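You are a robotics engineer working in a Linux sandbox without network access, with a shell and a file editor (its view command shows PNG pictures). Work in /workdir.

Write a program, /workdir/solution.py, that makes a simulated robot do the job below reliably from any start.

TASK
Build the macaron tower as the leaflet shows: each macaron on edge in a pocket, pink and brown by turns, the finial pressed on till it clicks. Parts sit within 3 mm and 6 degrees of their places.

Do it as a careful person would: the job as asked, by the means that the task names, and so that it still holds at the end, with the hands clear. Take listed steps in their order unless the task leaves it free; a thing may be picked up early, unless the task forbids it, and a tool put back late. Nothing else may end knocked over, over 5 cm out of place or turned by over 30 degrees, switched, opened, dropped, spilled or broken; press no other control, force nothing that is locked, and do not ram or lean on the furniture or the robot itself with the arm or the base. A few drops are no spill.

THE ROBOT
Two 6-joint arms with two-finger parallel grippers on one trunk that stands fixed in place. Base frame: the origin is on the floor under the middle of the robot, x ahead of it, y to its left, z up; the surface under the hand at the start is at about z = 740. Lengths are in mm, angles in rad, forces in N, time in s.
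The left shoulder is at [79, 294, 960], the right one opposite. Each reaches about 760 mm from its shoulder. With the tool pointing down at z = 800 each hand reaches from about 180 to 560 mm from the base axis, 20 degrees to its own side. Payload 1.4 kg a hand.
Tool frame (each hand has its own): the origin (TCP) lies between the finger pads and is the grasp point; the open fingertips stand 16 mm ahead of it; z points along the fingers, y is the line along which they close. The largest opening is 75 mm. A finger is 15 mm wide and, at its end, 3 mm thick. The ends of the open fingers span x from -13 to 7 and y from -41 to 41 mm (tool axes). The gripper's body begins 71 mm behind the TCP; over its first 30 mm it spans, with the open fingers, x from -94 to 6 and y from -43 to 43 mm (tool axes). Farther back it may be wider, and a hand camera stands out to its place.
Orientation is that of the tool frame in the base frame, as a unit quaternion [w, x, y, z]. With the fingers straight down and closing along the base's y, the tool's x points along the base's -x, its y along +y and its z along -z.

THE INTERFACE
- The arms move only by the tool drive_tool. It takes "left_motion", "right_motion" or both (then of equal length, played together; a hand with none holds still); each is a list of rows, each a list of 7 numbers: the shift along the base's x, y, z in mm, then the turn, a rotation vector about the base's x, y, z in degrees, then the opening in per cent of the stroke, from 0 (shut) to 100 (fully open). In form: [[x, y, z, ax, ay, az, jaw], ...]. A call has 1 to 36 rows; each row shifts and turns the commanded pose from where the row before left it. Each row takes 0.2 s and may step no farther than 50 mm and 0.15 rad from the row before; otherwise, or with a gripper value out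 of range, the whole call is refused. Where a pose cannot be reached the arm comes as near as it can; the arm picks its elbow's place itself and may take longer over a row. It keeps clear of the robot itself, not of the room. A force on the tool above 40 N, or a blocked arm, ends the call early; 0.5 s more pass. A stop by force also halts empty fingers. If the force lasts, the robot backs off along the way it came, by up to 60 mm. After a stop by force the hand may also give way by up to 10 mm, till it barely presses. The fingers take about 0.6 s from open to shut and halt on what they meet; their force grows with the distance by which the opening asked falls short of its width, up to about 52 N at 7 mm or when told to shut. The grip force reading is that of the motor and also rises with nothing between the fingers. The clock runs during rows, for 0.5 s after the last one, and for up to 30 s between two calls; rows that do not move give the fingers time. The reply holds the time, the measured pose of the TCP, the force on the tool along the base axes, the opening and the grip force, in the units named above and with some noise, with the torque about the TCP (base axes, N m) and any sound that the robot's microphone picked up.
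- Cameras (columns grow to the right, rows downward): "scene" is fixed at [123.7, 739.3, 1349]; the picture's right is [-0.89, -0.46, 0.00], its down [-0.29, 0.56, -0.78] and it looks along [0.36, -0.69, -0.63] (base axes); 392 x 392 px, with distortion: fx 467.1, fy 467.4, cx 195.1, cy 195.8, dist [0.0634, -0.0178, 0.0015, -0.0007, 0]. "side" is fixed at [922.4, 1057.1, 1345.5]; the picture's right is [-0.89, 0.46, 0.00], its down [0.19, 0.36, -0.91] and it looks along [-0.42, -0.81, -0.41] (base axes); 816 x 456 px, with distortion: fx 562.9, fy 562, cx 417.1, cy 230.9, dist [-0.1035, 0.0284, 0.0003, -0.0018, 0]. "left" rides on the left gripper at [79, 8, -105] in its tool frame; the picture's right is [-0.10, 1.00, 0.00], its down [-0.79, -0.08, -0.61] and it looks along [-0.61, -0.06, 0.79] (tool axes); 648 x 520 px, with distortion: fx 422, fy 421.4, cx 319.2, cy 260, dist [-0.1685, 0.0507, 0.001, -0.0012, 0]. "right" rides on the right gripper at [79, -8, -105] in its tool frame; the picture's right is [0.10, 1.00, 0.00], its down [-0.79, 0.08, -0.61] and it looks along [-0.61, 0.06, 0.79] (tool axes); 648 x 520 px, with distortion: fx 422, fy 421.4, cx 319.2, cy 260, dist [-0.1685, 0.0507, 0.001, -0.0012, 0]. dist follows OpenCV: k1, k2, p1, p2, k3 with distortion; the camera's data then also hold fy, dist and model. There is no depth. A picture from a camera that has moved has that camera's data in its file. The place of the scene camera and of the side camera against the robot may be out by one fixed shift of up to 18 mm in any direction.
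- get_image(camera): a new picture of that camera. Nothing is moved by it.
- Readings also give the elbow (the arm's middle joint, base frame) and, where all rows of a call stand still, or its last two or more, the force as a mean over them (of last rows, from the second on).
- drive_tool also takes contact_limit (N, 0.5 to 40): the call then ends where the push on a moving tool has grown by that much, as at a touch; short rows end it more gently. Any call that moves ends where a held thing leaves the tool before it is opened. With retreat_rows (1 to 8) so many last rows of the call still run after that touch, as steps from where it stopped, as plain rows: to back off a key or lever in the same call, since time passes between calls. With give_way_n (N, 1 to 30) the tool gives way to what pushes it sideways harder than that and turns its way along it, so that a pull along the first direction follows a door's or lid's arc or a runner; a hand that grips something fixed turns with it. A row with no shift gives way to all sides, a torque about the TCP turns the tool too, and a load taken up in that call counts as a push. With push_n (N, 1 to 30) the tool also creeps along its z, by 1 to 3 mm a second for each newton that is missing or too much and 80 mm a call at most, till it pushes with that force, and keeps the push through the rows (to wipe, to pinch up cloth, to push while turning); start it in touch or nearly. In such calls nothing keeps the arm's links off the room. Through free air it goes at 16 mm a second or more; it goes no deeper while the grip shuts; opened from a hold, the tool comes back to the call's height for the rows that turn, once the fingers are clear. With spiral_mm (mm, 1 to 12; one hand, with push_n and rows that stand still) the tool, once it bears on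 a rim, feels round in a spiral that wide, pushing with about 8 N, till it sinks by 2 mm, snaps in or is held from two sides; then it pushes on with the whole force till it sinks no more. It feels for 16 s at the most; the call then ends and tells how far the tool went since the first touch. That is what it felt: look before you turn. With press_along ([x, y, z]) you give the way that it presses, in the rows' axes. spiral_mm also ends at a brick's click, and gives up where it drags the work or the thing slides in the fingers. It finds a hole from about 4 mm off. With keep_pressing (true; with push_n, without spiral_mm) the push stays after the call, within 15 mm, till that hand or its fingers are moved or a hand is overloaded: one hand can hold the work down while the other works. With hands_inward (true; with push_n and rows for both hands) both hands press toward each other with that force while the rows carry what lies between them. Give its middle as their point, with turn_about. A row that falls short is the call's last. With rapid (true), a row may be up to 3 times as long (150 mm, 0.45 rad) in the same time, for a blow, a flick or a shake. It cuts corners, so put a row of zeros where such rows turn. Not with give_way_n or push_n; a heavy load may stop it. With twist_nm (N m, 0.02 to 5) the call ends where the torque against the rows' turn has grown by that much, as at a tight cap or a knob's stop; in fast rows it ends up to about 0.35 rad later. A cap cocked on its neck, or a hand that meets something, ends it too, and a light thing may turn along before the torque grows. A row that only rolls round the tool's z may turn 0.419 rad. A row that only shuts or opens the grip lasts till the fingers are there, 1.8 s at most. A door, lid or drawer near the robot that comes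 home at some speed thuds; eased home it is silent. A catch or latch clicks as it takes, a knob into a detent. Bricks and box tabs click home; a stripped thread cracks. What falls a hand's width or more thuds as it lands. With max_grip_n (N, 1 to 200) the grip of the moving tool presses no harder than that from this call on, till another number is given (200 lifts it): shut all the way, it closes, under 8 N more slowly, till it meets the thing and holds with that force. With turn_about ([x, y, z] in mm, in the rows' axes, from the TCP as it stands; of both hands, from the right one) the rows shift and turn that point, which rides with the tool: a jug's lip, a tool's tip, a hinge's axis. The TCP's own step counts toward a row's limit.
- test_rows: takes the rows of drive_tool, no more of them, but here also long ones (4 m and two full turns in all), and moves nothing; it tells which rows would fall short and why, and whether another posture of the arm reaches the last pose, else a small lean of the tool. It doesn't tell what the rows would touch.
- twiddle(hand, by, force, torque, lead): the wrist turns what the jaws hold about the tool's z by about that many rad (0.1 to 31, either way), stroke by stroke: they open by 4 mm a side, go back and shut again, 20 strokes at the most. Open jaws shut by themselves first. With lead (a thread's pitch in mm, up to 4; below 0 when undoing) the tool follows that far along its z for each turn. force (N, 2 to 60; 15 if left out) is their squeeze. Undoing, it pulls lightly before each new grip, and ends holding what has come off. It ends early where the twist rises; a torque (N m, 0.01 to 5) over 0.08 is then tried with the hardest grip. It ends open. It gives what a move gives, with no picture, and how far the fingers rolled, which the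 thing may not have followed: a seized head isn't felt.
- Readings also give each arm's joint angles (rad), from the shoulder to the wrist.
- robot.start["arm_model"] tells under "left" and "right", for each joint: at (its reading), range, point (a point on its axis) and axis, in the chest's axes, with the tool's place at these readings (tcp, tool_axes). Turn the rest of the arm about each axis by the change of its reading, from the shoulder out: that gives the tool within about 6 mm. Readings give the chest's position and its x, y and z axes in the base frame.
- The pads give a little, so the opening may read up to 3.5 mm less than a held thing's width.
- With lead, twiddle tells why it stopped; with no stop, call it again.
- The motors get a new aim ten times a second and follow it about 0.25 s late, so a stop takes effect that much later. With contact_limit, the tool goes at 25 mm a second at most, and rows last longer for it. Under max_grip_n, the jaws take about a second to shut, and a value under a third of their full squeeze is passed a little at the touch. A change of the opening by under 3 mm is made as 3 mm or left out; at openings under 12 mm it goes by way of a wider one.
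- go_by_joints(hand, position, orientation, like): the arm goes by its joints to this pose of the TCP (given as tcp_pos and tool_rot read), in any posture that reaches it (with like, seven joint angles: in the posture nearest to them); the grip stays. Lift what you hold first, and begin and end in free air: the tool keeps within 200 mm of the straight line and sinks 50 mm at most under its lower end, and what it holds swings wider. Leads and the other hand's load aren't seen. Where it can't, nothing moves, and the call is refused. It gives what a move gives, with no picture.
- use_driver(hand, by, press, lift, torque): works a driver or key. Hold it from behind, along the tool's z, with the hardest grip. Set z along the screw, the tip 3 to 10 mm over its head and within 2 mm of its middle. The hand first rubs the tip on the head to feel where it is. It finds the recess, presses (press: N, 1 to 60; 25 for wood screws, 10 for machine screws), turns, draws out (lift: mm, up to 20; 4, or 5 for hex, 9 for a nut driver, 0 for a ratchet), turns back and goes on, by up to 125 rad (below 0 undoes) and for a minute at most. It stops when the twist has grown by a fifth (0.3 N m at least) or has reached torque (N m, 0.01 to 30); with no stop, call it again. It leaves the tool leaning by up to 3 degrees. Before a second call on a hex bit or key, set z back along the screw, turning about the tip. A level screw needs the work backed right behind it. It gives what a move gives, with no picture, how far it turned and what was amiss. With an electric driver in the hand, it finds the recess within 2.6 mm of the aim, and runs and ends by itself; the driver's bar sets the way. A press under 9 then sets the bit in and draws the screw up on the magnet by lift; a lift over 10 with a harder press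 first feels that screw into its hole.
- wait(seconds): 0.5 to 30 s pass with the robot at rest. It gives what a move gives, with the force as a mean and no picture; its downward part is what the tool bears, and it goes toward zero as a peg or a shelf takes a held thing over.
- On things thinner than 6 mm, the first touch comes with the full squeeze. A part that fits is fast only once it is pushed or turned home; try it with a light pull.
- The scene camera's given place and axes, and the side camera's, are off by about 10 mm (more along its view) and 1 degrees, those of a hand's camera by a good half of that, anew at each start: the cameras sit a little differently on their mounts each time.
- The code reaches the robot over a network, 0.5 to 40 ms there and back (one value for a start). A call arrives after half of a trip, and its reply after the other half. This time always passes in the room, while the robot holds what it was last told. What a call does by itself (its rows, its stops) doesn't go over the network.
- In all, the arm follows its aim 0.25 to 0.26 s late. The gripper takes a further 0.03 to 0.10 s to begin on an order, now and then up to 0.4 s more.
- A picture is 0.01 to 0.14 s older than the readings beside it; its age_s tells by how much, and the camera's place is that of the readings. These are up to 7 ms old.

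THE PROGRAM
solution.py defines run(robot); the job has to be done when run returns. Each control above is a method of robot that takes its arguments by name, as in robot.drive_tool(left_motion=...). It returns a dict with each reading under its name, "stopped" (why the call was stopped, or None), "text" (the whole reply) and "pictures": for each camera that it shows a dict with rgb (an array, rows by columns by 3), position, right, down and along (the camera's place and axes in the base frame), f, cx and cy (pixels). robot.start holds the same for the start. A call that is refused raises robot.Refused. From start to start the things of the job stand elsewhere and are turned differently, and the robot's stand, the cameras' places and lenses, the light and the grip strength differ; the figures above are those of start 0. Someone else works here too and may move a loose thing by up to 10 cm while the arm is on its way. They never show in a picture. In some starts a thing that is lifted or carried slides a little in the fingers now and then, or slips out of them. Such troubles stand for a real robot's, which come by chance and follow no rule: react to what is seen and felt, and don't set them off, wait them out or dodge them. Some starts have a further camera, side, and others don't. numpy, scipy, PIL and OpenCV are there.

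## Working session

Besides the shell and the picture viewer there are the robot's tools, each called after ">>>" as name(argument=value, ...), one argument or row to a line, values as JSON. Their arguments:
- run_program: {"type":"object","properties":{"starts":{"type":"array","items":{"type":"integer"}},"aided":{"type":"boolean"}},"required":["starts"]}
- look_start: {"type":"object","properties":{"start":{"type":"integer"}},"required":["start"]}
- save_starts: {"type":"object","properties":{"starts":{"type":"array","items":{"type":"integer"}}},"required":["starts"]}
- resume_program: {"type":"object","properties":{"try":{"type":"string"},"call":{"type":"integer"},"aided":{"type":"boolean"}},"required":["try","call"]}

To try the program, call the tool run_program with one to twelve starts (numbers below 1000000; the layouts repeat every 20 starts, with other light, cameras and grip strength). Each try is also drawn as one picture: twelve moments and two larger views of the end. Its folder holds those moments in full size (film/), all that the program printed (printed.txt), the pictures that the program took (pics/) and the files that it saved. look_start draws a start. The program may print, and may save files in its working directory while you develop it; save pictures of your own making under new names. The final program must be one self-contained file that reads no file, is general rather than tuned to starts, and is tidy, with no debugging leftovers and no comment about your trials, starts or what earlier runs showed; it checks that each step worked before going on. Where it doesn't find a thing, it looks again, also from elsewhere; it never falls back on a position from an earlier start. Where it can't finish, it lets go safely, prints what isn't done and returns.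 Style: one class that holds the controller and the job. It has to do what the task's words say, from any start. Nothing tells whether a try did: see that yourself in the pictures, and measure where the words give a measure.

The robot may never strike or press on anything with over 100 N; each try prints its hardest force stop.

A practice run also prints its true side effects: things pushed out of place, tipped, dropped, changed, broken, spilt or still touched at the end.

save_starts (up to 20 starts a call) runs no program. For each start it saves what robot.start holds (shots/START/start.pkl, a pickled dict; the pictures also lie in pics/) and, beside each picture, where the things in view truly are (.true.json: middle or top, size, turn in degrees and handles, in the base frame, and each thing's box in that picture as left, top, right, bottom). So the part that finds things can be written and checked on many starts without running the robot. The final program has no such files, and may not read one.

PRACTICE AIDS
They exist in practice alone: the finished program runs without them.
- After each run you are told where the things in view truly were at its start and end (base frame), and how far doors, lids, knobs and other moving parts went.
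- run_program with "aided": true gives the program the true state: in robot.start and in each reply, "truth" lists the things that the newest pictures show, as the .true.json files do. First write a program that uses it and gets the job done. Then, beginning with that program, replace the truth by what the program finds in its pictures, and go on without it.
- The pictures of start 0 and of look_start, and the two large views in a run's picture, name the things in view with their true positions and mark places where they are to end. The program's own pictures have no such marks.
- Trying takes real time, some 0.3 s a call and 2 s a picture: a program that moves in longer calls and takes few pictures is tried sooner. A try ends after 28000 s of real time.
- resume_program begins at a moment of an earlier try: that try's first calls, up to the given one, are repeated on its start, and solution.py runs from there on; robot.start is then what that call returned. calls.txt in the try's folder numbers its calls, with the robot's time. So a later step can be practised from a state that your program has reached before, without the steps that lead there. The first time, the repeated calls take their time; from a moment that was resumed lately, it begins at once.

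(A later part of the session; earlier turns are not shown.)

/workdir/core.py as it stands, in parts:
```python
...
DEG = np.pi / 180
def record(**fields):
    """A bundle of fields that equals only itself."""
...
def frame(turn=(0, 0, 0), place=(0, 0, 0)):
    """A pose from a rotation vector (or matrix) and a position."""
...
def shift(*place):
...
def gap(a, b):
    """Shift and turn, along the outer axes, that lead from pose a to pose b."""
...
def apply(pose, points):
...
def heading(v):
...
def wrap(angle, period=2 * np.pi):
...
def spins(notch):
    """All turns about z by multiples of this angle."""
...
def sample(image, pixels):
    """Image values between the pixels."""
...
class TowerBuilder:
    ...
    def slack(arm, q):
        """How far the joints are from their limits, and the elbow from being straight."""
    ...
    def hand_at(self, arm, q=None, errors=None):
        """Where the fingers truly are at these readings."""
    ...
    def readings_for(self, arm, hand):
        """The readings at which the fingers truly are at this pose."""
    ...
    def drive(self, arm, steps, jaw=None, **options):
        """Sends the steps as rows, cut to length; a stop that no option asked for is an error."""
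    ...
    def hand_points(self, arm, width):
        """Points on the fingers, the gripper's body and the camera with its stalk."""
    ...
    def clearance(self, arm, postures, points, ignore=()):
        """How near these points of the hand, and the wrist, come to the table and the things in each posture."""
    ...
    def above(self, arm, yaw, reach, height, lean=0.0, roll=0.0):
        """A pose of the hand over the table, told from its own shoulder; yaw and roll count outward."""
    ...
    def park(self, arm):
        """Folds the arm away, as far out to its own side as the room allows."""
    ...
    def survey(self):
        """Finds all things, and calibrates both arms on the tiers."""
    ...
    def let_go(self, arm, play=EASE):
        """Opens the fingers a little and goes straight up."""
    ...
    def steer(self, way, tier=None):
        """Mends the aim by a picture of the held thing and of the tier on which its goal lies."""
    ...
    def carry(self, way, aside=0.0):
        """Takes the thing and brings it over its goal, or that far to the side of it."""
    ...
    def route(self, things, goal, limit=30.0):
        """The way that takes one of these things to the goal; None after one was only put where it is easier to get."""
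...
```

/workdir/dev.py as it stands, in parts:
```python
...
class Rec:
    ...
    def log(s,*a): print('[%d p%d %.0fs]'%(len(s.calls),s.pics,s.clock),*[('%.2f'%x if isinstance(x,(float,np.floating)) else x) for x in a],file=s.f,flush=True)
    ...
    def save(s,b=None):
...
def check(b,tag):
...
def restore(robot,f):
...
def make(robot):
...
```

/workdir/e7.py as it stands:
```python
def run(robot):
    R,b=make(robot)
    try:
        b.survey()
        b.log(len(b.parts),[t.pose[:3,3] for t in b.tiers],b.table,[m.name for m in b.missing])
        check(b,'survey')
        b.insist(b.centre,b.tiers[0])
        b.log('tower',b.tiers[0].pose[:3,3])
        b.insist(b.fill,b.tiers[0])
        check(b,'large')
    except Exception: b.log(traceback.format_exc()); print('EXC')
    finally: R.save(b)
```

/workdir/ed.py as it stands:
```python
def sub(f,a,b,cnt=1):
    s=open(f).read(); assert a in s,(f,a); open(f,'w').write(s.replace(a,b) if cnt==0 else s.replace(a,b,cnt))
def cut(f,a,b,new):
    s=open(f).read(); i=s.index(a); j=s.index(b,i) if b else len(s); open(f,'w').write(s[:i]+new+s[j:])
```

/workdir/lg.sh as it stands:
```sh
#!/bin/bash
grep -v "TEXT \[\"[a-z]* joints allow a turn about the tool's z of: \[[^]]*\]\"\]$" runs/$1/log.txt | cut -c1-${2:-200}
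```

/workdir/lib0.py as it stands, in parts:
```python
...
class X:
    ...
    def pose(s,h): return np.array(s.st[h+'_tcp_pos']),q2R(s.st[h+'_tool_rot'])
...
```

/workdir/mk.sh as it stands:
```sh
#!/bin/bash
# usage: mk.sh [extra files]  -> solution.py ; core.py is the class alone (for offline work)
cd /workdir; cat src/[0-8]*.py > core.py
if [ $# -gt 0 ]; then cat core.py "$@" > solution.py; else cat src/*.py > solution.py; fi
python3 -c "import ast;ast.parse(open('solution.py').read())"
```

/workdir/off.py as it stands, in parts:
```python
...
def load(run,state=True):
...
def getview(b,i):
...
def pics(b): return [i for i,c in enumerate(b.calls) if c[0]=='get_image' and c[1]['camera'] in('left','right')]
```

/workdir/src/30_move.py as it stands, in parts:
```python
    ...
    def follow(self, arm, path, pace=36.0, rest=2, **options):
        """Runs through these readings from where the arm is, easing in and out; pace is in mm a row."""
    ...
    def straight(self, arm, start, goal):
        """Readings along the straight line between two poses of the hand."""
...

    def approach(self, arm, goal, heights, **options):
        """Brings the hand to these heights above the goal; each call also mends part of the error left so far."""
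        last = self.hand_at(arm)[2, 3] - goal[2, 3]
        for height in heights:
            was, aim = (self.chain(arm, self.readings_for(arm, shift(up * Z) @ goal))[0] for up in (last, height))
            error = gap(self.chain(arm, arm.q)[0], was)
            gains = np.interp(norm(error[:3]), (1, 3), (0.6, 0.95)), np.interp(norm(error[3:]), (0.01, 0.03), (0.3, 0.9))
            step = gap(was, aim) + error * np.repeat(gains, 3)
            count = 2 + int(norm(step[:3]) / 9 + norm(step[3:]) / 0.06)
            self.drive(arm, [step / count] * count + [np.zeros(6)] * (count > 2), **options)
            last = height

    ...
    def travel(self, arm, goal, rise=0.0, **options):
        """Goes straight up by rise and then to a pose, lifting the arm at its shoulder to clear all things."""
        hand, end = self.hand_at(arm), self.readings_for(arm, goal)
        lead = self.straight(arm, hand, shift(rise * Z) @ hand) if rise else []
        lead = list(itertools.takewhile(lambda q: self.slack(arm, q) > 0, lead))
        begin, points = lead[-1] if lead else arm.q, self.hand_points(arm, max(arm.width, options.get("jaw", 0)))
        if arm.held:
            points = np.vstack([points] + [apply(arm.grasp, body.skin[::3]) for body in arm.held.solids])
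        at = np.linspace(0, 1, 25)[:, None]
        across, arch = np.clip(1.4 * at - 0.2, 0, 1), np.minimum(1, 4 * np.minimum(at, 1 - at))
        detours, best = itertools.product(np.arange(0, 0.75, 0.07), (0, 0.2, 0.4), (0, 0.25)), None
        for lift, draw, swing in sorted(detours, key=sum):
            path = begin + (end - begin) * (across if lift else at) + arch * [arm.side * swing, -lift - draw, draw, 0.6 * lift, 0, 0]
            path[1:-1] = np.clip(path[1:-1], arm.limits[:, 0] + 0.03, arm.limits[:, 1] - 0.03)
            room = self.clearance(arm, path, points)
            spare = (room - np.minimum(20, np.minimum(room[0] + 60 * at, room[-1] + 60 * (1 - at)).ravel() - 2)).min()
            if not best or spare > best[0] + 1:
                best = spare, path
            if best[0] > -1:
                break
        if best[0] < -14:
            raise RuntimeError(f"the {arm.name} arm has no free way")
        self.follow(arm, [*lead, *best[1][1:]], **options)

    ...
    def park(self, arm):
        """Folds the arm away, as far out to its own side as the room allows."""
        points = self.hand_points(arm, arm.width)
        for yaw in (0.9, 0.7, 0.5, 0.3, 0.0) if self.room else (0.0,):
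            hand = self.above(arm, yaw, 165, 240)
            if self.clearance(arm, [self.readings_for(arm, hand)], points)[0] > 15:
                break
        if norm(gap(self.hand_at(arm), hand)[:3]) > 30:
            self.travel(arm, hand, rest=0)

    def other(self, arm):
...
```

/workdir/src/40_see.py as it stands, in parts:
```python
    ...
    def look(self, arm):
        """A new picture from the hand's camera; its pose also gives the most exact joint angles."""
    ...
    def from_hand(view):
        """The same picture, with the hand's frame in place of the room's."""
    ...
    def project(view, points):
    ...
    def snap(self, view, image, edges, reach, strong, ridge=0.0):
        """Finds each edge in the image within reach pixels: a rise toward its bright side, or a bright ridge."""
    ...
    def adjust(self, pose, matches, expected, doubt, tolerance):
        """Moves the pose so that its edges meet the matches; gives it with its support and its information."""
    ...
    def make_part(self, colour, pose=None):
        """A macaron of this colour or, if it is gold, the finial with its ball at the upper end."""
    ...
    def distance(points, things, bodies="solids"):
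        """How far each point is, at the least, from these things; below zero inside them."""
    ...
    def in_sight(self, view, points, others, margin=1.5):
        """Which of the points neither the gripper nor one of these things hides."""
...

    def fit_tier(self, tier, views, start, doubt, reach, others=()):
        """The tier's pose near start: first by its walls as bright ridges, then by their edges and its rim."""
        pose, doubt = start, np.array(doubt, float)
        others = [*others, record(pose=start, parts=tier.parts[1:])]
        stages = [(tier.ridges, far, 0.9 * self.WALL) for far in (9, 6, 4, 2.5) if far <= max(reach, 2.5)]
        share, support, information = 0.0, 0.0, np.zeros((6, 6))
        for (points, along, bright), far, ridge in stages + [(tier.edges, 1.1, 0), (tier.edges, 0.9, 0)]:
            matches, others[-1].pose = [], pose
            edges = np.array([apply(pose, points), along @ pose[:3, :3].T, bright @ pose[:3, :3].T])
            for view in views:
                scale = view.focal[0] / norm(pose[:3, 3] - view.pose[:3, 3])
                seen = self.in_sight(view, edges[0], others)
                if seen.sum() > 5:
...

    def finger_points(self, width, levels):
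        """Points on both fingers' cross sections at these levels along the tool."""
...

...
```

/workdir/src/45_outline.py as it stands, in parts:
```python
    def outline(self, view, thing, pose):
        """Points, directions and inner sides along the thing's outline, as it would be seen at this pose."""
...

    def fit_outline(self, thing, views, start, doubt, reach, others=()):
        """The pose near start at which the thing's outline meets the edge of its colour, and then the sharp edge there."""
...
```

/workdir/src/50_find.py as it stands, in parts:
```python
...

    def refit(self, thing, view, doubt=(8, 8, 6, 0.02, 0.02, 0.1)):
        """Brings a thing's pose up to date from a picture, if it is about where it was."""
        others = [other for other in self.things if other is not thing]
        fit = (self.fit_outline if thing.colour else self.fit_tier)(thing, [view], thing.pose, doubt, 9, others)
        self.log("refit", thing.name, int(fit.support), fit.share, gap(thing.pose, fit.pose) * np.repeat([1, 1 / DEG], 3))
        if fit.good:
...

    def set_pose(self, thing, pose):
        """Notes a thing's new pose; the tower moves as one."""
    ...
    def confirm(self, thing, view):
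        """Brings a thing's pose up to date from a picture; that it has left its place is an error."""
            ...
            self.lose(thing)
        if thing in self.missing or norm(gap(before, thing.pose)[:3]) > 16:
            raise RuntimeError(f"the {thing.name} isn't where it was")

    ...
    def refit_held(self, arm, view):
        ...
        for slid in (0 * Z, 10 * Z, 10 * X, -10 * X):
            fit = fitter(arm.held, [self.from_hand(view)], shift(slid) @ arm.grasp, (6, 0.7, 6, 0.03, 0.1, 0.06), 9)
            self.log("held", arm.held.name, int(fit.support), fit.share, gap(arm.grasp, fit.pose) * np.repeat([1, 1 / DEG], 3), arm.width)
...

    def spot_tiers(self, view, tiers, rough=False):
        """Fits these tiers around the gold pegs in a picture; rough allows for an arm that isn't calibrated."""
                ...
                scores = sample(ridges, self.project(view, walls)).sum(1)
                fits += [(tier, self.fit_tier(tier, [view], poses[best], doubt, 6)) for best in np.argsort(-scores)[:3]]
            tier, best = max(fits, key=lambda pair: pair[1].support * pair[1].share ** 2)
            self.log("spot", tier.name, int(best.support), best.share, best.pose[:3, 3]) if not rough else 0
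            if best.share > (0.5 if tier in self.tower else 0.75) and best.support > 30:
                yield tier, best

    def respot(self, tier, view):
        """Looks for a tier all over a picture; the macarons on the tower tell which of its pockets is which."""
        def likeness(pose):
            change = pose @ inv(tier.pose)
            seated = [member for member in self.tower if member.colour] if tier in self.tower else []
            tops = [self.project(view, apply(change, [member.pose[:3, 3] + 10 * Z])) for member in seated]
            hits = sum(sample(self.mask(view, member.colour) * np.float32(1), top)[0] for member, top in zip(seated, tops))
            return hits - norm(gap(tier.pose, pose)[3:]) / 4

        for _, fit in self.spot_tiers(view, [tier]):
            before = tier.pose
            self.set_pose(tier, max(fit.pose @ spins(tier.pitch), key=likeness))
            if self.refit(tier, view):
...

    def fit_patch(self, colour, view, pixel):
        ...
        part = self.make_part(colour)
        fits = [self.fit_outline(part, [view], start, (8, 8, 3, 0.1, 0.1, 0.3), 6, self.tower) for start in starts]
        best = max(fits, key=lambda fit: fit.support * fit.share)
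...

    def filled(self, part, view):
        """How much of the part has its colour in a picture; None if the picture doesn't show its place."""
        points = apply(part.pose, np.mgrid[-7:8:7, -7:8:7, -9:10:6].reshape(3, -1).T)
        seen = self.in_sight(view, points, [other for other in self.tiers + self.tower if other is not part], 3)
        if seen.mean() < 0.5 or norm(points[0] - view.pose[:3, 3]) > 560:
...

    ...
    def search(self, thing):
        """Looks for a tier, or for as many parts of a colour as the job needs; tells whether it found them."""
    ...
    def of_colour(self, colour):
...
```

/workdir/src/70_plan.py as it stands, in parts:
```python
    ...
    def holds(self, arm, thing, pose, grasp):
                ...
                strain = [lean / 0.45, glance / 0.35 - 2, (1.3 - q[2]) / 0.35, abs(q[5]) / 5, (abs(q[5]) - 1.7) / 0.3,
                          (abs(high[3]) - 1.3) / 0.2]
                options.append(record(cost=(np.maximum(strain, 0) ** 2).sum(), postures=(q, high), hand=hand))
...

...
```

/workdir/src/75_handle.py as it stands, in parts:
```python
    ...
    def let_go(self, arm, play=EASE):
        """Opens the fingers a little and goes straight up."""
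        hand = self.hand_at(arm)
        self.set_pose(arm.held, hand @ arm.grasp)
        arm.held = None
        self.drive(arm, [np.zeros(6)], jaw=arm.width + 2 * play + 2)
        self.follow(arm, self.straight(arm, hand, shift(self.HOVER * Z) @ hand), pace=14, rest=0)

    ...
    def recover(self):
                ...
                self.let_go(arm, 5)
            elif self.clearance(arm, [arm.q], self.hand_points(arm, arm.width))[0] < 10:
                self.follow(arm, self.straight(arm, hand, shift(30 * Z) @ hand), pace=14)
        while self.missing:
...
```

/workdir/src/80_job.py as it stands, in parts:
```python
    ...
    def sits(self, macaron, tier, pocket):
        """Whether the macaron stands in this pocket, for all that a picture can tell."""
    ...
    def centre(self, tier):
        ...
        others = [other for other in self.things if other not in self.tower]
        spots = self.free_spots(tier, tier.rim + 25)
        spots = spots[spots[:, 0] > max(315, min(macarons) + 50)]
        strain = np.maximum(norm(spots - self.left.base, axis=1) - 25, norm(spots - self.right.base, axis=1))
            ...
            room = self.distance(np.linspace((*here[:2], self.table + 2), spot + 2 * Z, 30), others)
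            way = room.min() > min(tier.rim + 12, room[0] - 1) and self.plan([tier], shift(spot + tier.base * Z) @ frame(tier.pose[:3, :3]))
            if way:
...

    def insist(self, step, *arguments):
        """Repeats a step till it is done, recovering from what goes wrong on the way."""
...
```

```bash
cd /workdir && for r in 14 13; do ./lg.sh 017_start$r 200 | grep -E "refit large|spot" | awk '{printf "%s %s:%s/%s  ", $1, substr($4,1,1),$7,$8} END {print ""}'; done; ./lg.sh 017_start13 200 | grep -A12 "^\[17[6-9]" | head -24; python3 - <<'E'
from off import *
ims=[]
for run,cs in (('017_start14',(199,282)),('017_start13',(187,231))):
    b=load(run)
    for c in cs: ims.append(getview(b,c-1).rgb[...,::-1])
cv2.imwrite('v/a.jpg',np.vstack([np.hstack(ims[k:k+2]) for k in range(0,len(ims),2)]),[1,88])
E
```

```text
[53 r:132/1.00  [62 s:128/1.00  [62 r:128/1.00  [72 r:104/0.89  [76 r:76/0.90  [83 r:90/1.00  [93 r:80/0.87  [97 r:63/0.83  [104 r:75/0.93  [114 r:98/0.88  [118 r:66/0.84  [125 r:78/0.93  [137 r:77/0.92  [141 r:53/0.84  [148 r:77/0.96  [158 r:73/0.96  [162 r:65/0.84  [169 r:60/0.95  [178 r:46/0.73  [182 r:33/0.79  [189 r:31/0.84  [199 r:57/0.67  [199 s:60/0.46  [199 s:18/0.13  [199 s:9/0.10  [209 s:93/0.64  [209 r:77/0.78  [238 r:58/0.64  [238 s:63/0.48  [248 s:95/0.65  [248 r:79/0.81  [263 r:55/0.61  [263 s:61/0.48  [273 s:91/0.62  [273 r:80/0.83  [282 r:46/0.64  [282 s:53/0.49  [291 s:95/0.66  [291 r:82/0.85  [300 r:52/0.76  [304 r:33/0.66  [304 s:36/0.43  [314 s:96/0.64  [314 r:82/0.80  [323 r:59/0.67  [323 s:59/0.46  
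[53 r:127/1.00  [62 s:123/1.00  [62 r:123/1.00  [71 r:112/0.91  [75 r:86/0.91  [82 r:105/0.95  [91 r:72/0.99  [95 r:65/0.86  [102 r:57/0.95  [112 r:107/0.86  [116 r:81/0.83  [123 r:93/0.86  [133 r:70/0.88  [137 r:65/0.79  [144 r:59/0.89  [154 r:71/0.87  [158 r:46/0.78  [165 r:47/0.82  [175 r:73/0.88  [179 r:53/0.71  [179 s:54/0.61  [179 r:52/0.76  [187 r:10/0.22  [191 s:67/0.64  [191 r:57/0.92  [205 r:57/0.83  [209 r:39/0.80  [216 r:54/0.82  [227 r:52/0.75  [231 r:33/0.71  [231 s:39/0.48  [240 s:95/0.65  [240 r:74/0.83  [249 r:53/0.78  [253 r:29/0.61  [253 s:38/0.44  [262 s:95/0.64  [262 r:76/0.84  [271 r:55/0.79  [275 r:31/0.67  [275 s:37/0.45  [284 s:95/0.65  [284 r:77/0.86  [293 r:50/0.77  [297 r:30/0.69  [297 s:33/0.42  [306 s:96/0.66  [306 r:75/0.84  [315 r:51/0.76  [319 r:30/0.69  [319 s:36/0.46  
[179 p47 321s] refit large tier 53 0.71 [-0.45 -0.2   0.3  -0.06  0.02 -0.08]
[179 p47 321s] spot large tier 54 0.61 [ 352.16 -110.72  770.96]
[179 p47 321s] refit large tier 52 0.76 [-0.02  0.   -0.01 -0.    0.    0.  ]
[179 p47 321s] held brown macaron 45 0.96 [-0.08 -0.01  0.12 -0.07  0.7  -0.19] 21.20
[187 p48 345s] refit large tier 10 0.22 [-0.01 -3.25  0.12 -0.17  0.22 -0.07]
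[187 p48 345s] TROUBLE the large tier isn't where it was
[188 p48 346s] TEXT ['left hand out of reach, approached as far as the arm can: row 1 (row 1: joint 4, 6 at its end (1 is at the shoulder); short by 4.0 mm and 0.0 rad)']
[191 p49 358s] spot large tier 67 0.64 [406.37 -51.41 767.71]
[191 p49 358s] refit large tier 57 0.92 [-0.   -0.08  0.16  0.06 -0.07 -0.03]
[191 p49 358s] WAY right pink macaron [311.79 193.72 764.44] 6.02 41.00 [ 1.22  1.22  0.76  1.08  1.7  -1.96] [0.34 1.   1.08 1.11 1.43 1.09] False False
[193 p50 365s] refit pink macaron 55 0.57 [ 3.52  2.57  5.85 -0.03  0.14 -0.23]
[193 p50 365s] TROUBLE the pink macaron isn't where it was
[196 p51 377s] patch pink 289 [304.86 258.49 767.07] [ 1.    0.07 -0.01] 100.00 1.00
[196 p51 377s] patch pink 295 [309.78 192.74 767.14] [ 1.    0.07 -0.01] 95.00 1.00
[196 p51 377s] patch pink 508 [349.92 -99.59 796.51] [ 0.92  0.13 -0.36] 61.16 None
[196 p51 377s] WAY left pink macaron [309.78 192.74 767.14] 0.11 22.00 [ 0.52  0.44  2.2   0.57  1.57 -0.95] [ 0.89  0.77  1.49  0.93  1.58 -1.36] False False
```

View /workdir/v/a.jpg

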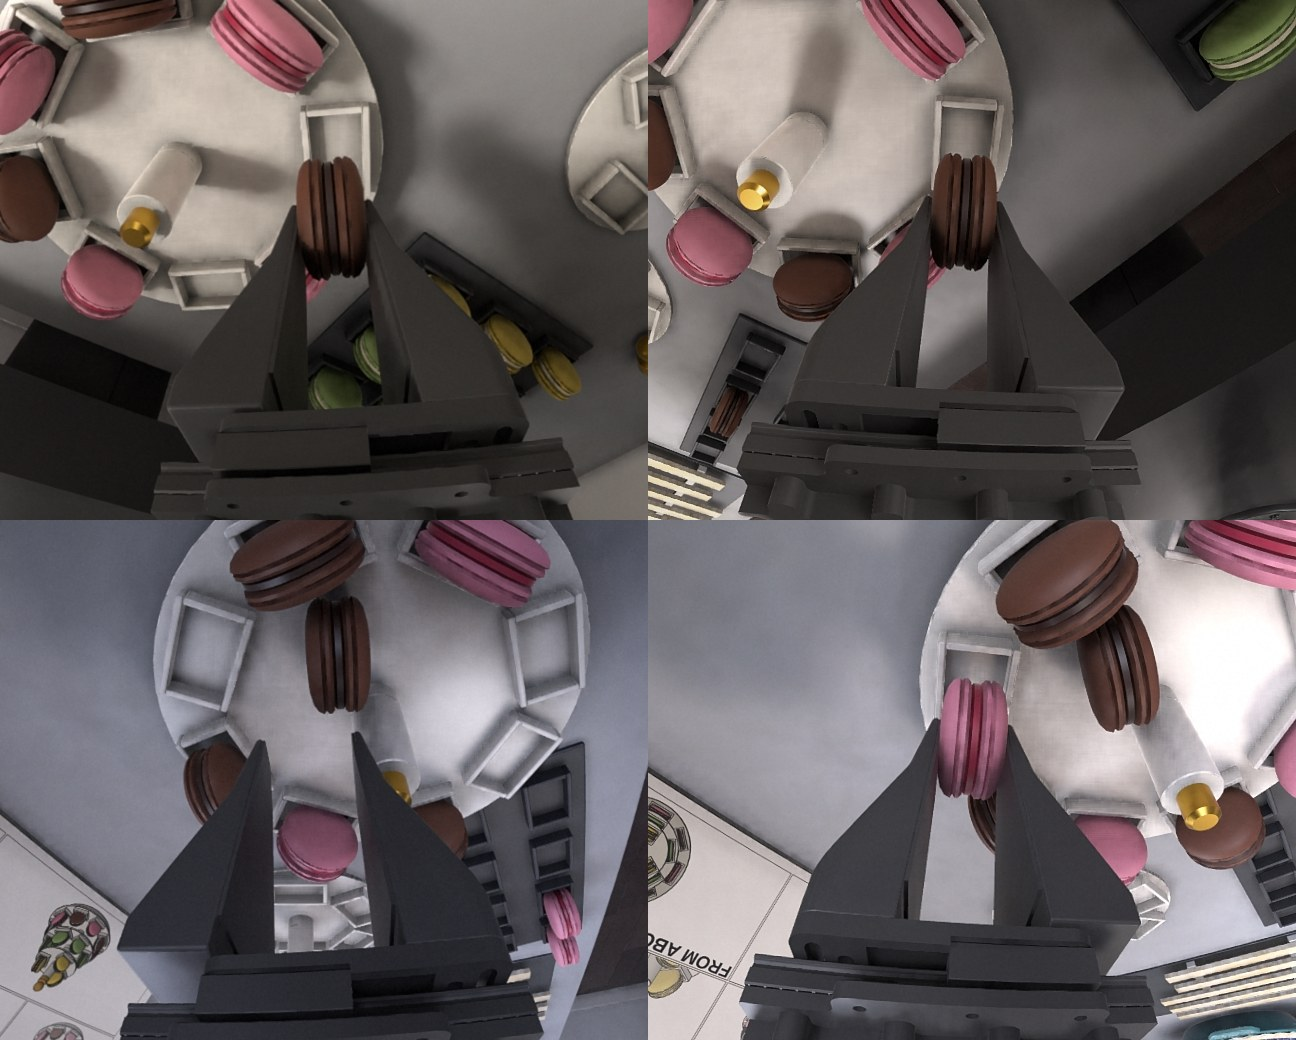

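```bash
cd /workdir && python3 - <<'E'
from off import *
b=load('017_start13')
for i in range(172,192):
    n,k,r=b.calls[i]
    print(i+1,n,r.get('clock'),r.get('left_tcp_pos'),r.get('left_wrist_force'),r.get('left_width'),[x for x in r if 'sound' in x or 'heard' in x])
print(b.calls[184][2].keys())
ims=[getview(b,c-1).rgb[...,::-1] for c in (175,179)]
cv2.imwrite('v/a.jpg',np.hstack(ims),[1,88])
E
cat runs/017_start13/printed.txt
```

```text
173 drive_tool 312.9 [362.8, 205.7, 778.6] [-5.2, 2.4, 3.8] 21.2 []
174 drive_tool 316.9 [278.6, -96.7, 847.7] [-4.5, 8.2, -1.2] 21.2 []
175 get_image None None None None []
176 drive_tool 318.5 [282.5, -97.4, 832.9] [-0.4, -0.6, 2.5] 21.2 []
177 drive_tool 319.8 [282.5, -97.9, 825.0] [0.0, 1.5, 2.3] 21.2 []
178 drive_tool 320.8 [281.6, -97.7, 819.3] [-5.0, 8.5, 0.8] 21.2 []
179 get_image None None None None []
180 drive_tool 328.9 [347.3, -108.4, 822.3] [-9.4, 4.3, 6.7] 21.0 []
181 drive_tool 335.1 [400.1, -106.6, 824.0] [-8.7, 0.4, 11.9] 21.2 []
182 drive_tool 337.8 [410.0, -100.0, 823.6] [-6.9, -5.2, 17.6] 21.2 []
183 drive_tool 340.4 [416.2, -92.9, 821.7] [-7.4, -7.6, 22.5] 21.2 []
184 drive_tool 342.7 [421.7, -87.8, 820.7] [-9.0, -8.6, 24.9] 21.2 []
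185 drive_tool 343.4 [425.9, -88.9, 820.4] [-7.0, -7.5, 25.1] 29.6 []
186 drive_tool 345.3 [435.6, -63.8, 830.8] [7.3, -9.7, 0.1] 29.2 []
187 get_image None None None None []
188 drive_tool 346.2 [436.0, -62.8, 831.3] [7.1, -10.5, -1.2] 29.2 []
189 drive_tool 353.1 [154.2, 442.6, 986.3] [3.8, 2.5, 2.4] 29.4 []
190 drive_tool 358.5 [154.1, 443.0, 986.4] [2.7, 2.2, 1.1] 29.4 []
191 get_image None None None None []
192 drive_tool 364.6 [154.0, 442.9, 986.4] [2.3, 1.0, 1.0] 29.4 []
dict_keys(['stopped', 'text', 'clock', 'left_tcp_pos', 'left_tool_rot', 'left_wrist_force', 'left_mean force', 'left_torque', 'left_width', 'left_grasp_force', 'left_joint angles', 'left_elbow', 'right_tcp_pos', 'right_tool_rot', 'right_wrist_force', 'right_mean force', 'right_torque', 'right_width', 'right_grasp_force', 'right_joint angles', 'right_elbow', "left joints allow a turn about the tool's z of", 'chest position', 'chest axes', 'pictures'])
EXC
```

View /workdir/v/a.jpg

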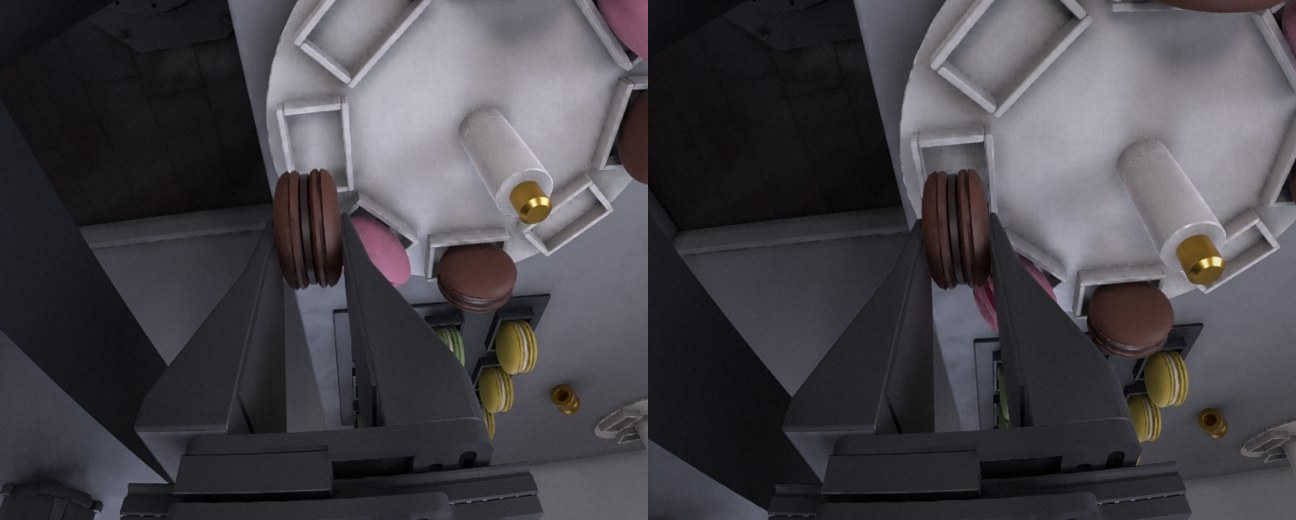

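```bash
cd /workdir && ./lg.sh 017_start12 200 | sed -n '13,24p'; cat > t22.py <<'E'
from off import *
for run in ('017_start12','017_start8'):
    b=load(run); a=b.right
    i=[i for i in pics(b) if i<64][-1]; getview(b,i); a.width=45
    print(a.q,b.hand_at(a)[:3,3],b.hand_at(b.left)[:3,3],[r.pose[:3,3]%1e6 for r in b.room])
    pts=b.hand_points(a,a.width)
    for yaw in (.9,.7,.5,.3,0):
        h=b.above(a,yaw,165,240); print(yaw,b.clearance(a,[b.readings_for(a,h)],pts),b.readings_for(a,h))
    for t in b.things:
        c=b.clearance(a,[a.q],pts,[x for x in b.things if x is not t])[0]
        if c<30: print(t.name,c)
E
python3 t22.py
```

```text
[50 p22 105s] 18 [array([390.44,  83.86, 767.7 ]), array([431.82, 382.08, 745.7 ]), array([ 459.73, -105.09,  745.7 ])] 741.70 []
[51 p22 124s] WAY left large tier [390.44  83.86 767.7 ] 0.00 22.00 [ 0.57  0.78  1.43  0.94  1.55 -0.06] [0.68 0.6  1.75 0.8  1.55 0.05] False False
[53 p23 130s] refit large tier 125 1.00 [ 0.93 -0.82  0.09 -0.16  0.37 -0.07]
[58 p23 136s] took large tier [-0.58 -0.07 -1.43  0.    0.08  0.02] 21.80 50.90
[62 p24 141s] spot large tier 122 1.00 [337.01  76.71 769.89]
[62 p24 141s] refit large tier 122 1.00 [ 0.  0. -0. -0. -0.  0.]
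[64 p24 145s] TEXT ['right hand out of reach, approached as far as the arm can: row 5 (row 5: joint 4 at its end (1 is at the shoulder); short by 6.0 mm and 0.0 rad)']
[64 p24 145s] tower [337.01  76.71 769.89]
[65 p24 146s] TEXT ['right hand out of reach, approached as far as the arm can: row 2 (row 2: joint 4 at its end (1 is at the shoulder); short by 9.0 mm and 0.0 rad)']
[65 p24 146s] WAY left pink macaron [210.54 280.01 765.25] 0.16 22.00 [ 0.48  0.14  2.69  0.42  1.66 -0.99] [0.7  0.81 1.4  0.93 1.54 0.9 ] False False
[65 p24 146s] TROUBLE the right arm has no free way
[66 p24 151s] TEXT ['right hand out of reach, approached as far as the arm can: row 2 (row 2: joint 4 at its end (1 is at the shoulder); short by 7.0 mm and 0.0 rad)']
[ 0.04 -0.25  1.8   1.53  1.63  0.06] [ 225.89 -299.34 1035.77] [329.44  78.78 845.42] [array([     0. , 999590. ,    741.7]), array([569.47,   0.  , 741.7 ])]
0.9 [-145.42] [-0.87 -0.24  2.02  1.34  1.62  0.05]
0.7 [-106.36] [-0.67 -0.24  2.02  1.34  1.62  0.05]
0.5 [-60.2] [-0.47 -0.24  2.02  1.34  1.62  0.05]
0.3 [-42.01] [-0.27 -0.24  2.02  1.34  1.62  0.05]
0 [1.92] [ 0.03 -0.24  2.02  1.34  1.62  0.05]
wall 2.793128910823725
[ 0.01 -0.26  1.79  1.53  1.57  0.02] [ 221.99 -302.59 1037.29] [419.   102.85 845.71] [array([     0.  , 999590.  ,    741.91]), array([748.43,   0.  , 741.91])]
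0.9 [-145.86] [-0.89 -0.25  2.02  1.33  1.55  0.  ]
0.7 [-107.44] [-0.69 -0.25  2.02  1.33  1.55  0.  ]
0.5 [-61.87] [-0.49 -0.25  2.02  1.33  1.55  0.  ]
0.3 [-42.] [-0.29 -0.25  2.02  1.33  1.55  0.  ]
0 [2.02] [ 0.01 -0.25  2.02  1.33  1.55  0.  ]
wall -1.5575360828079283
```

```bash
cd /workdir && python3 - <<'E'
from ed import *
f='src/40_see.py'
cut(f,"    def fit_tier","    def finger_points",'''    def fit_tier(self, tier, view, start, doubt, reach, others=(), riders=()):
        """The tier's pose near start: by its empty pockets' walls and the macarons on it, then by its sharp edges."""
        pose, doubt = start, np.array(doubt, float)
        others = [*others, record(pose=start, parts=tier.parts[1:])]
        scale = view.focal[0] / norm(start[:3, 3] - view.pose[:3, 3])
        empty = self.distance(apply(tier.pose, tier.ridges[0]), riders) > 4

        def visible(edges, hiders):
            return edges[:, self.in_sight(view, apply(pose, edges[0]), hiders)] if edges.size else edges

        walls = [(view.light, visible(tier.ridges[:, empty], others), 0.08, 0.9 * self.WALL)]
        for rider in riders:
            edges = self.carried(inv(start), self.outline(view, rider, start @ inv(tier.pose) @ rider.pose))
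            walls.append((self.shade(view, rider.colour), visible(edges[:, ::3], [o for o in others if o is not rider]), 0.1, 0))
        share, support, information = 0.0, 0.0, np.zeros((6, 6))
        for far in [far for far in (9, 6, 4, 2.5) if far <= reach] + [1.1, 0.9]:
            others[-1].pose = pose
            groups = walls if far > 2 else [(view.light, visible(tier.edges, others), 0.05, 0)]
            matches = [self.snap(view, image, self.carried(pose, edges), far * scale, strong, ridge)
                       for image, edges, strong, ridge in groups if edges.shape[1] > 3]
            if not matches:
                break
            pose, agreeing, information = self.adjust(pose, matches, start, doubt, max(0.3 * far * scale, 0.7))
            if far > (5 if riders else 2):
                support, share = agreeing, agreeing / sum(len(match.points) for match in matches)
        return record(pose=pose, support=support, share=share, view=view, good=share > 0.7 and support > 22,
                      information=information)

    @staticmethod
    def carried(pose, edges):
        """Edges, given in a body's frame, when the body is at this pose."""
        return np.array([apply(pose, edges[0]), edges[1] @ pose[:3, :3].T, edges[2] @ pose[:3, :3].T])

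''')
f='src/45_outline.py'
cut(f,"    def fit_outline",None,'''    def fit_outline(self, thing, view, start, doubt, reach, others=()):
        """The pose near start at which the thing's outline meets the edge of its colour, and then the sharp edge there."""
        pose, doubt, shade = start, np.array(doubt, float), self.shade(view, thing.colour)
        scale, sharp = view.focal[0] / norm(start[:3, 3] - view.pose[:3, 3]), np.dstack([view.tint, 0.6 * view.grey]) / 35
        support = share = inside = 0.0
        for far in [far for far in (9, 6, 4, 2.5) if far <= reach] + [1.2, 0.8]:
            edges = self.outline(view, thing, pose)
            edges = edges[:, self.in_sight(view, edges[0], others)] if edges.size else edges
            if edges.shape[1] < 6:
                break
            match = self.snap(view, shade if far > 2 else sharp, edges, far * scale, 0.1)
            inside = (sample(shade, self.project(view, edges[0] + 5 * edges[2])) > 0.3).mean()
            pose, support, _ = self.adjust(pose, [match], start, doubt, max(0.3 * far * scale, 0.7))
            share = support / len(match.points)
        return record(pose=pose, support=support, share=share, good=share > 0.65 and support > 22 and inside > 0.5)

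''')
f='src/50_find.py'
sub(f,"""        others = [other for other in self.things if other is not thing]
        fit = (self.fit_outline if thing.colour else self.fit_tier)(thing, [view], thing.pose, doubt, 9, others)
""","""        others = self.hiders(thing, view)
        if thing.colour:
            fit = self.fit_outline(thing, view, thing.pose, doubt, 9, others)
        else:
            fit = self.fit_tier(thing, view, thing.pose, doubt, 9, others, self.riders(thing))
""")
sub(f,"    def refit(self",'''    def hiders(self, thing, view):
        """All else that may hide a thing in this picture."""
        held = view.arm.held and record(pose=view.pose @ inv(view.arm.eye) @ view.arm.grasp, parts=view.arm.held.parts)
        return [other for other in self.things + [held] if other and other is not thing]

    def riders(self, tier):
        """The macarons that stand on a tier."""
        return [part for part in self.tower if part.colour in tier.colours]

    def refit(self''')
sub(f,"[self.from_hand(view)]","self.from_hand(view)")
sub(f,"self.fit_tier(tier, [view],","self.fit_tier(tier, view,")
sub(f,"self.fit_outline(part, [view],","self.fit_outline(part, view,")
sub(f,"if thing in self.missing or norm(gap(before, thing.pose)[:3]) > 16:","if thing in self.missing or norm(gap(before, thing.pose) * np.repeat([1, 80], 3)) > 18:")
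sub(f,"(0.5 if tier in self.tower else 0.75)","(0.4 if self.riders(tier) else 0.75)")
cut(f,"        def likeness(pose):","        for _, fit in self.spot_tiers(view, [tier]):",'''        def likeness(pose):
            self.set_pose(tier, pose)
            shares = [self.filled(part, view) for part in self.tower if part.colour and tier in self.tower]
            return sum(share - 0.5 for share in shares if share is not None) - norm(gap(before, pose)[3:])

        before = tier.pose
''')
sub(f,"""            before = tier.pose
            self.set_pose(tier, max(""","""            self.set_pose(tier, max(""")
sub(f,"[other for other in self.tiers + self.tower if other is not part], 3)","[o for o in self.hiders(part, view) if o not in self.parts or o in self.tower], 3)")
f='src/30_move.py'
sub(f,"""        hand, end = self.hand_at(arm), self.readings_for(arm, goal)
        lead = self.straight(arm, hand, shift(rise * Z) @ hand) if rise else []
        lead = list(itertools.takewhile(lambda q: self.slack(arm, q) > 0, lead))
""","""        lead, end = self.upward(arm, rise) if rise else [], self.readings_for(arm, goal)
""")
sub(f,"    def approach(self",'''    def upward(self, arm, height):
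        """Readings straight up from where the hand is, as far as the arm can follow."""
        hand = self.hand_at(arm)
        return list(itertools.takewhile(lambda q: self.slack(arm, q) > 0, self.straight(arm, hand, shift(height * Z) @ hand)))

    def approach(self''')
sub(f,"""            gains = np.interp""","""            if norm(error[:3]) > 25:
                raise RuntimeError(f"the {arm.name} hand is too far off its work")
            gains = np.interp""")
sub(f,"for yaw in (0.9, 0.7, 0.5, 0.3, 0.0) if self.room else (0.0,):","for yaw in (0.9, 0.7, 0.5, 0.3, 0.0, -0.15) if self.room else (0.0,):")
sub(f,"points)[0] > 15:","points)[0] > 10:")
f='src/75_handle.py'
sub(f,"self.follow(arm, self.straight(arm, hand, shift(self.HOVER * Z) @ hand), pace=14, rest=0)","self.follow(arm, self.upward(arm, self.HOVER), pace=14, rest=0)")
sub(f,"""        hand = self.hand_at(arm)
        self.set_pose(arm.held, hand @ arm.grasp)""","""        self.set_pose(arm.held, self.hand_at(arm) @ arm.grasp)""")
sub(f,"""self.hand_points(arm, arm.width))[0] < 10:
                self.follow(arm, self.straight(arm, hand, shift(30 * Z) @ hand), pace=14)""","""self.hand_points(arm, arm.width), self.room + self.trunk)[0] < 8:
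                self.follow(arm, self.upward(arm, self.HOVER), pace=14)""")
f='src/70_plan.py'
sub(f,"(abs(high[3]) - 1.3) / 0.2]","(abs(high[3]) - 1.3) / 0.2, (320 - norm((hand[:3, 3] - self.other(arm).base)[:2])) / 50]")
f='src/80_job.py'
sub(f,"tier.rim + 25)","tier.rim + 8)")
sub(f,"min(tier.rim + 12,","min(tier.rim + 4,")
sub(f,"min(macarons) + 50","min(macarons) + 55")
E
./mk.sh dev.py e7.py; cat > t23.py <<'E'
from off import *
import time,re
# re-run tower refits offline with the final tower contents known at that time
for run in sys.argv[1:]:
    b=load(run); L=b.tiers[0]; log=open(f'runs/{run}/log.txt').read().split('\n')
    riders=[p for p in b.tower if p.colour]; n=0; out=[]
    if '13' in run[4:]: b.set_pose(L,pickle.load(open('v/L13.pkl','rb'))) if 0 else 0
    b.log=lambda *a:None
    for l in log:
        m=re.match(r'\[(\d+) ',l)
        if 'RESULT' in l: n+=1
        if m and 'refit large' in l and int(m[1])>62 and int(m[1]) not in [o[0] for o in out]:
            if '13' in run[4:] and int(m[1])<200: continue
            b.tower=[L]+riders[:n]; loose=b.parts; b.parts=[p for p in loose if p not in riders[n:]]
            for a in b.arms: a.held=None
            v=getview(b,int(m[1])-1); P=L.pose
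            if v.width<24: v.arm.held=b.make_part('pink'); v.arm.grasp=frame(np.pi/2*X,(-1,0,10))
            t=time.time();f=b.fit_tier(L,v,L.pose,(8,8,6,.02,.02,.1),9,b.hiders(L,v),b.riders(L));t=time.time()-t
            w=b.fit_tier(L,v,shift(14,-12,0)@L.pose@frame(.2*Z),(8,8,6,.02,.02,.1),9,b.hiders(L,v),b.riders(L))
            out.append((int(m[1]),n,f.support,f.share,w.share,norm(gap(f.pose,w.pose)[:3]),t)); b.parts=loose
    print(*['%d:%d %d/%.2f w%.2f@%d %.1fs |'%o for o in out])
E
python3 t23.py 017_start14 017_start13
```

```text
72:0 97/1.00 w0.12@17 0.0s | 76:0 65/0.97 w0.13@14 0.0s | 83:0 91/0.92 w0.12@16 0.0s | 93:1 86/0.99 w0.22@19 0.1s | 97:1 67/1.00 w0.18@16 0.1s | 104:1 92/0.93 w0.18@15 0.1s | 114:2 112/1.00 w0.24@17 0.1s | 118:2 87/0.94 w0.19@15 0.1s | 125:2 114/0.94 w0.20@18 0.1s | 137:3 98/0.99 w0.18@20 0.1s | 141:3 68/0.88 w0.17@18 0.1s | 148:3 110/0.94 w0.23@19 0.1s | 158:4 79/1.00 w0.25@12 0.1s | 162:4 78/0.90 w0.18@15 0.1s | 169:4 78/0.94 w0.25@11 0.1s | 178:5 70/0.70 w0.23@17 0.1s | 182:5 52/0.61 w0.22@16 0.1s | 189:5 55/0.79 w0.14@16 0.1s | 199:6 160/1.00 w0.16@17 0.1s | 209:6 185/0.97 w0.21@17 0.1s | 238:6 161/1.00 w0.16@16 0.1s | 248:6 193/0.97 w0.21@16 0.1s | 263:6 157/1.00 w0.16@18 0.1s | 273:6 198/0.99 w0.28@16 0.1s | 282:6 142/0.97 w0.38@14 0.1s | 291:6 196/0.99 w0.21@17 0.1s | 300:6 137/0.97 w0.28@21 0.1s | 304:6 90/0.90 w0.20@26 0.1s | 314:6 203/1.00 w0.31@15 0.1s | 323:6 157/0.99 w0.19@18 0.1s |
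205:5 125/0.94 w0.13@16 0.1s | 209:5 95/0.87 w0.24@18 0.1s | 216:5 116/0.85 w0.25@16 0.1s | 227:6 143/0.99 w0.22@15 0.1s | 231:6 112/0.88 w0.33@19 0.1s | 240:6 184/1.00 w0.31@11 0.1s | 249:6 136/0.98 w0.24@16 0.1s | 253:6 105/0.86 w0.29@16 0.1s | 262:6 184/1.00 w0.29@12 0.1s | 271:6 139/0.97 w0.25@14 0.1s | 275:6 109/0.87 w0.33@18 0.1s | 284:6 186/0.99 w0.33@12 0.1s | 293:6 141/0.97 w0.23@15 0.1s | 297:6 106/0.87 w0.34@18 0.1s | 306:6 184/1.00 w0.30@12 0.1s | 315:6 142/0.97 w0.27@15 0.1s | 319:6 109/0.88 w0.33@18 0.1s |
```

```bash
cd /workdir && python3 - <<'E'
from ed import *
sub('src/40_see.py',"good=share > 0.7 and support > 22","good=share > 0.62 and support > 22")
f='src/80_job.py'
sub(f,"    def insist(",'''    def press(self, arm, goal, force):
        """Lowers what the hand holds onto a peg and pushes it home; gives how far it stays above its place."""
        self.approach(arm, goal, (28, 21, 17))
        self.drive(arm, [np.zeros(6)] * 3, push_n=force, spiral_mm=5, press_along=[0, 0, -1])
        self.log("pressed", gap(goal, self.hand_at(arm)) * np.repeat([1, 1 / DEG], 3), self.reply[arm.name + "_wrist_force"], arm.width)
        return self.hand_at(arm)[2, 3] - goal[2, 3]

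    def stack(self, tier):
        """Sets a tier on the peg of the one below, which is looked at past the held tier's rim; true once it sits."""
        if tier in self.tower:
            return True
        below = self.tiers[self.tiers.index(tier) - 1]
        way = self.route([tier], below.pose @ shift(0, 0, self.COLUMN_TOP + tier.base))
        if not way:
            return False
        arm, hover = way.arm, shift(self.HOVER * Z)

        def room(aside):
            q = self.readings_for(arm, hover @ way.put.hand @ shift(aside * Y))
            return min(self.slack(arm, q) * 200, self.clearance(arm, [q], self.hand_points(arm, way.grasp.width), [tier])[0])

        self.carry(way, max((below.rim + 10, -below.rim - 10), key=room))
        goal = self.steer(way, below)
        self.follow(arm, self.straight(arm, self.hand_at(arm), hover @ goal), pace=20)
        check(self, "over" + tier.name[0])
        if self.press(arm, goal, 12) > 6:
            raise RuntimeError(f"the {tier.name} doesn't go onto the peg")
        self.let_go(arm, 9)
        self.confirm(tier, self.look(arm))
        offset = inv(way.goal) @ tier.pose
        self.log("STACKED", offset[:3, 3], offset[:2, 2] / DEG, wrap(heading(offset[:, 0]), tier.notch) / DEG)
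        if norm(offset[:3, 3]) > 7 or norm(offset[:2, 2]) > 3 * DEG:
            raise RuntimeError(f"the {tier.name} doesn't sit on the {below.name}")
        in_line = min(offset @ spins(tier.pitch), key=lambda pose: abs(wrap(heading(pose[:, 0]), np.pi / 2)))
        tier.pose = way.goal @ frame(heading(in_line[:, 0]) * Z)
        self.tower.append(tier)
        return True

    def crown(self, tier):
        """Presses the finial onto the top tier's peg; true once it has clicked home."""
        way = self.route(self.of_colour("gold"), tier.pose @ shift(0, 0, self.COLUMN_TOP + self.FINIAL / 2))
        if not way:
            return False
        self.carry(way)
        goal = self.steer(way, tier)
        check(self, "overf")
        self.press(way.arm, goal, 28)
        self.let_go(way.arm, 7)
        view = self.look(way.arm)
        self.confirm(way.thing, view)
        self.confirm(tier, view)
        self.log("CROWNED", (inv(tier.pose) @ way.thing.pose)[:3, 2:].T)
        return True

    def insist(''')
E
cat > e7.py <<'E'
def steps(b):
    L,M,S=b.tiers
    return [('centre',b.centre,L),('large',b.fill,L),('stackm',b.stack,M),('medium',b.fill,M),('stacks',b.stack,S),('small',b.fill,S),('crown',b.crown,S)]
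def run(robot):
    import os
    spec=RESUME
    R,b=restore(robot,spec[0]) if spec else make(robot)
    try:
        if not spec:
            b.survey()
            b.log(len(b.parts),[t.pose[:3,3] for t in b.tiers],b.table,[m.name for m in b.missing])
            check(b,'survey')
        for name,step,tier in steps(b)[spec[1] if spec else 0:spec[2] if spec else 9]:
            b.insist(step,tier)
            b.log('DONE',name,tier.pose[:3,3])
            check(b,name)
        for a in b.arms: b.park(a)
    except Exception: b.log(traceback.format_exc()); print('EXC')
    finally: R.save(b)
E
cat > go.sh <<'E'
#!/bin/bash
# usage: go.sh ['RUN/ck.pkl',from,to]
cd /workdir; echo "RESUME=${1:-None}" > v/resume.py; ./mk.sh dev.py v/resume.py e7.py
E
chmod +x go.sh; ./go.sh; cat > sm.sh <<'E'
#!/bin/bash
# summary of runs
for r in "$@"; do echo "== $r"; python3 - "$r" <<'P'
import sys,re
L=open(f'/workdir/runs/{sys.argv[1]}/log.txt').read().split('\n')
res=[];ways=[]
for l in L:
    if 'RESULT' in l:
        v=[float(x) for x in re.findall(r'-?\d+\.\d*',l.split('RESULT')[1])]; res.append('%.1f/%.0f'%(max(abs(v[1]),abs(v[2])),max(abs(v[3]),abs(v[4]))))
    elif ' WAY ' in l:
        w=l.split(' WAY ')[1]; t=w.split(']')[1].split(); ways.append(w[0].upper()+w.split()[1][0]+('r' if t[1].startswith(('41','39')) else '')+'%.0f'%float(t[0]))
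    elif re.search('TROUBLE|TEXT|STACKED|CROWNED|pressed|Error|DONE (centre|crown)',l): print(l[:170])
print(*ways);print(*res)
P
done
E
chmod +x sm.sh
```

```text
(no output)
```

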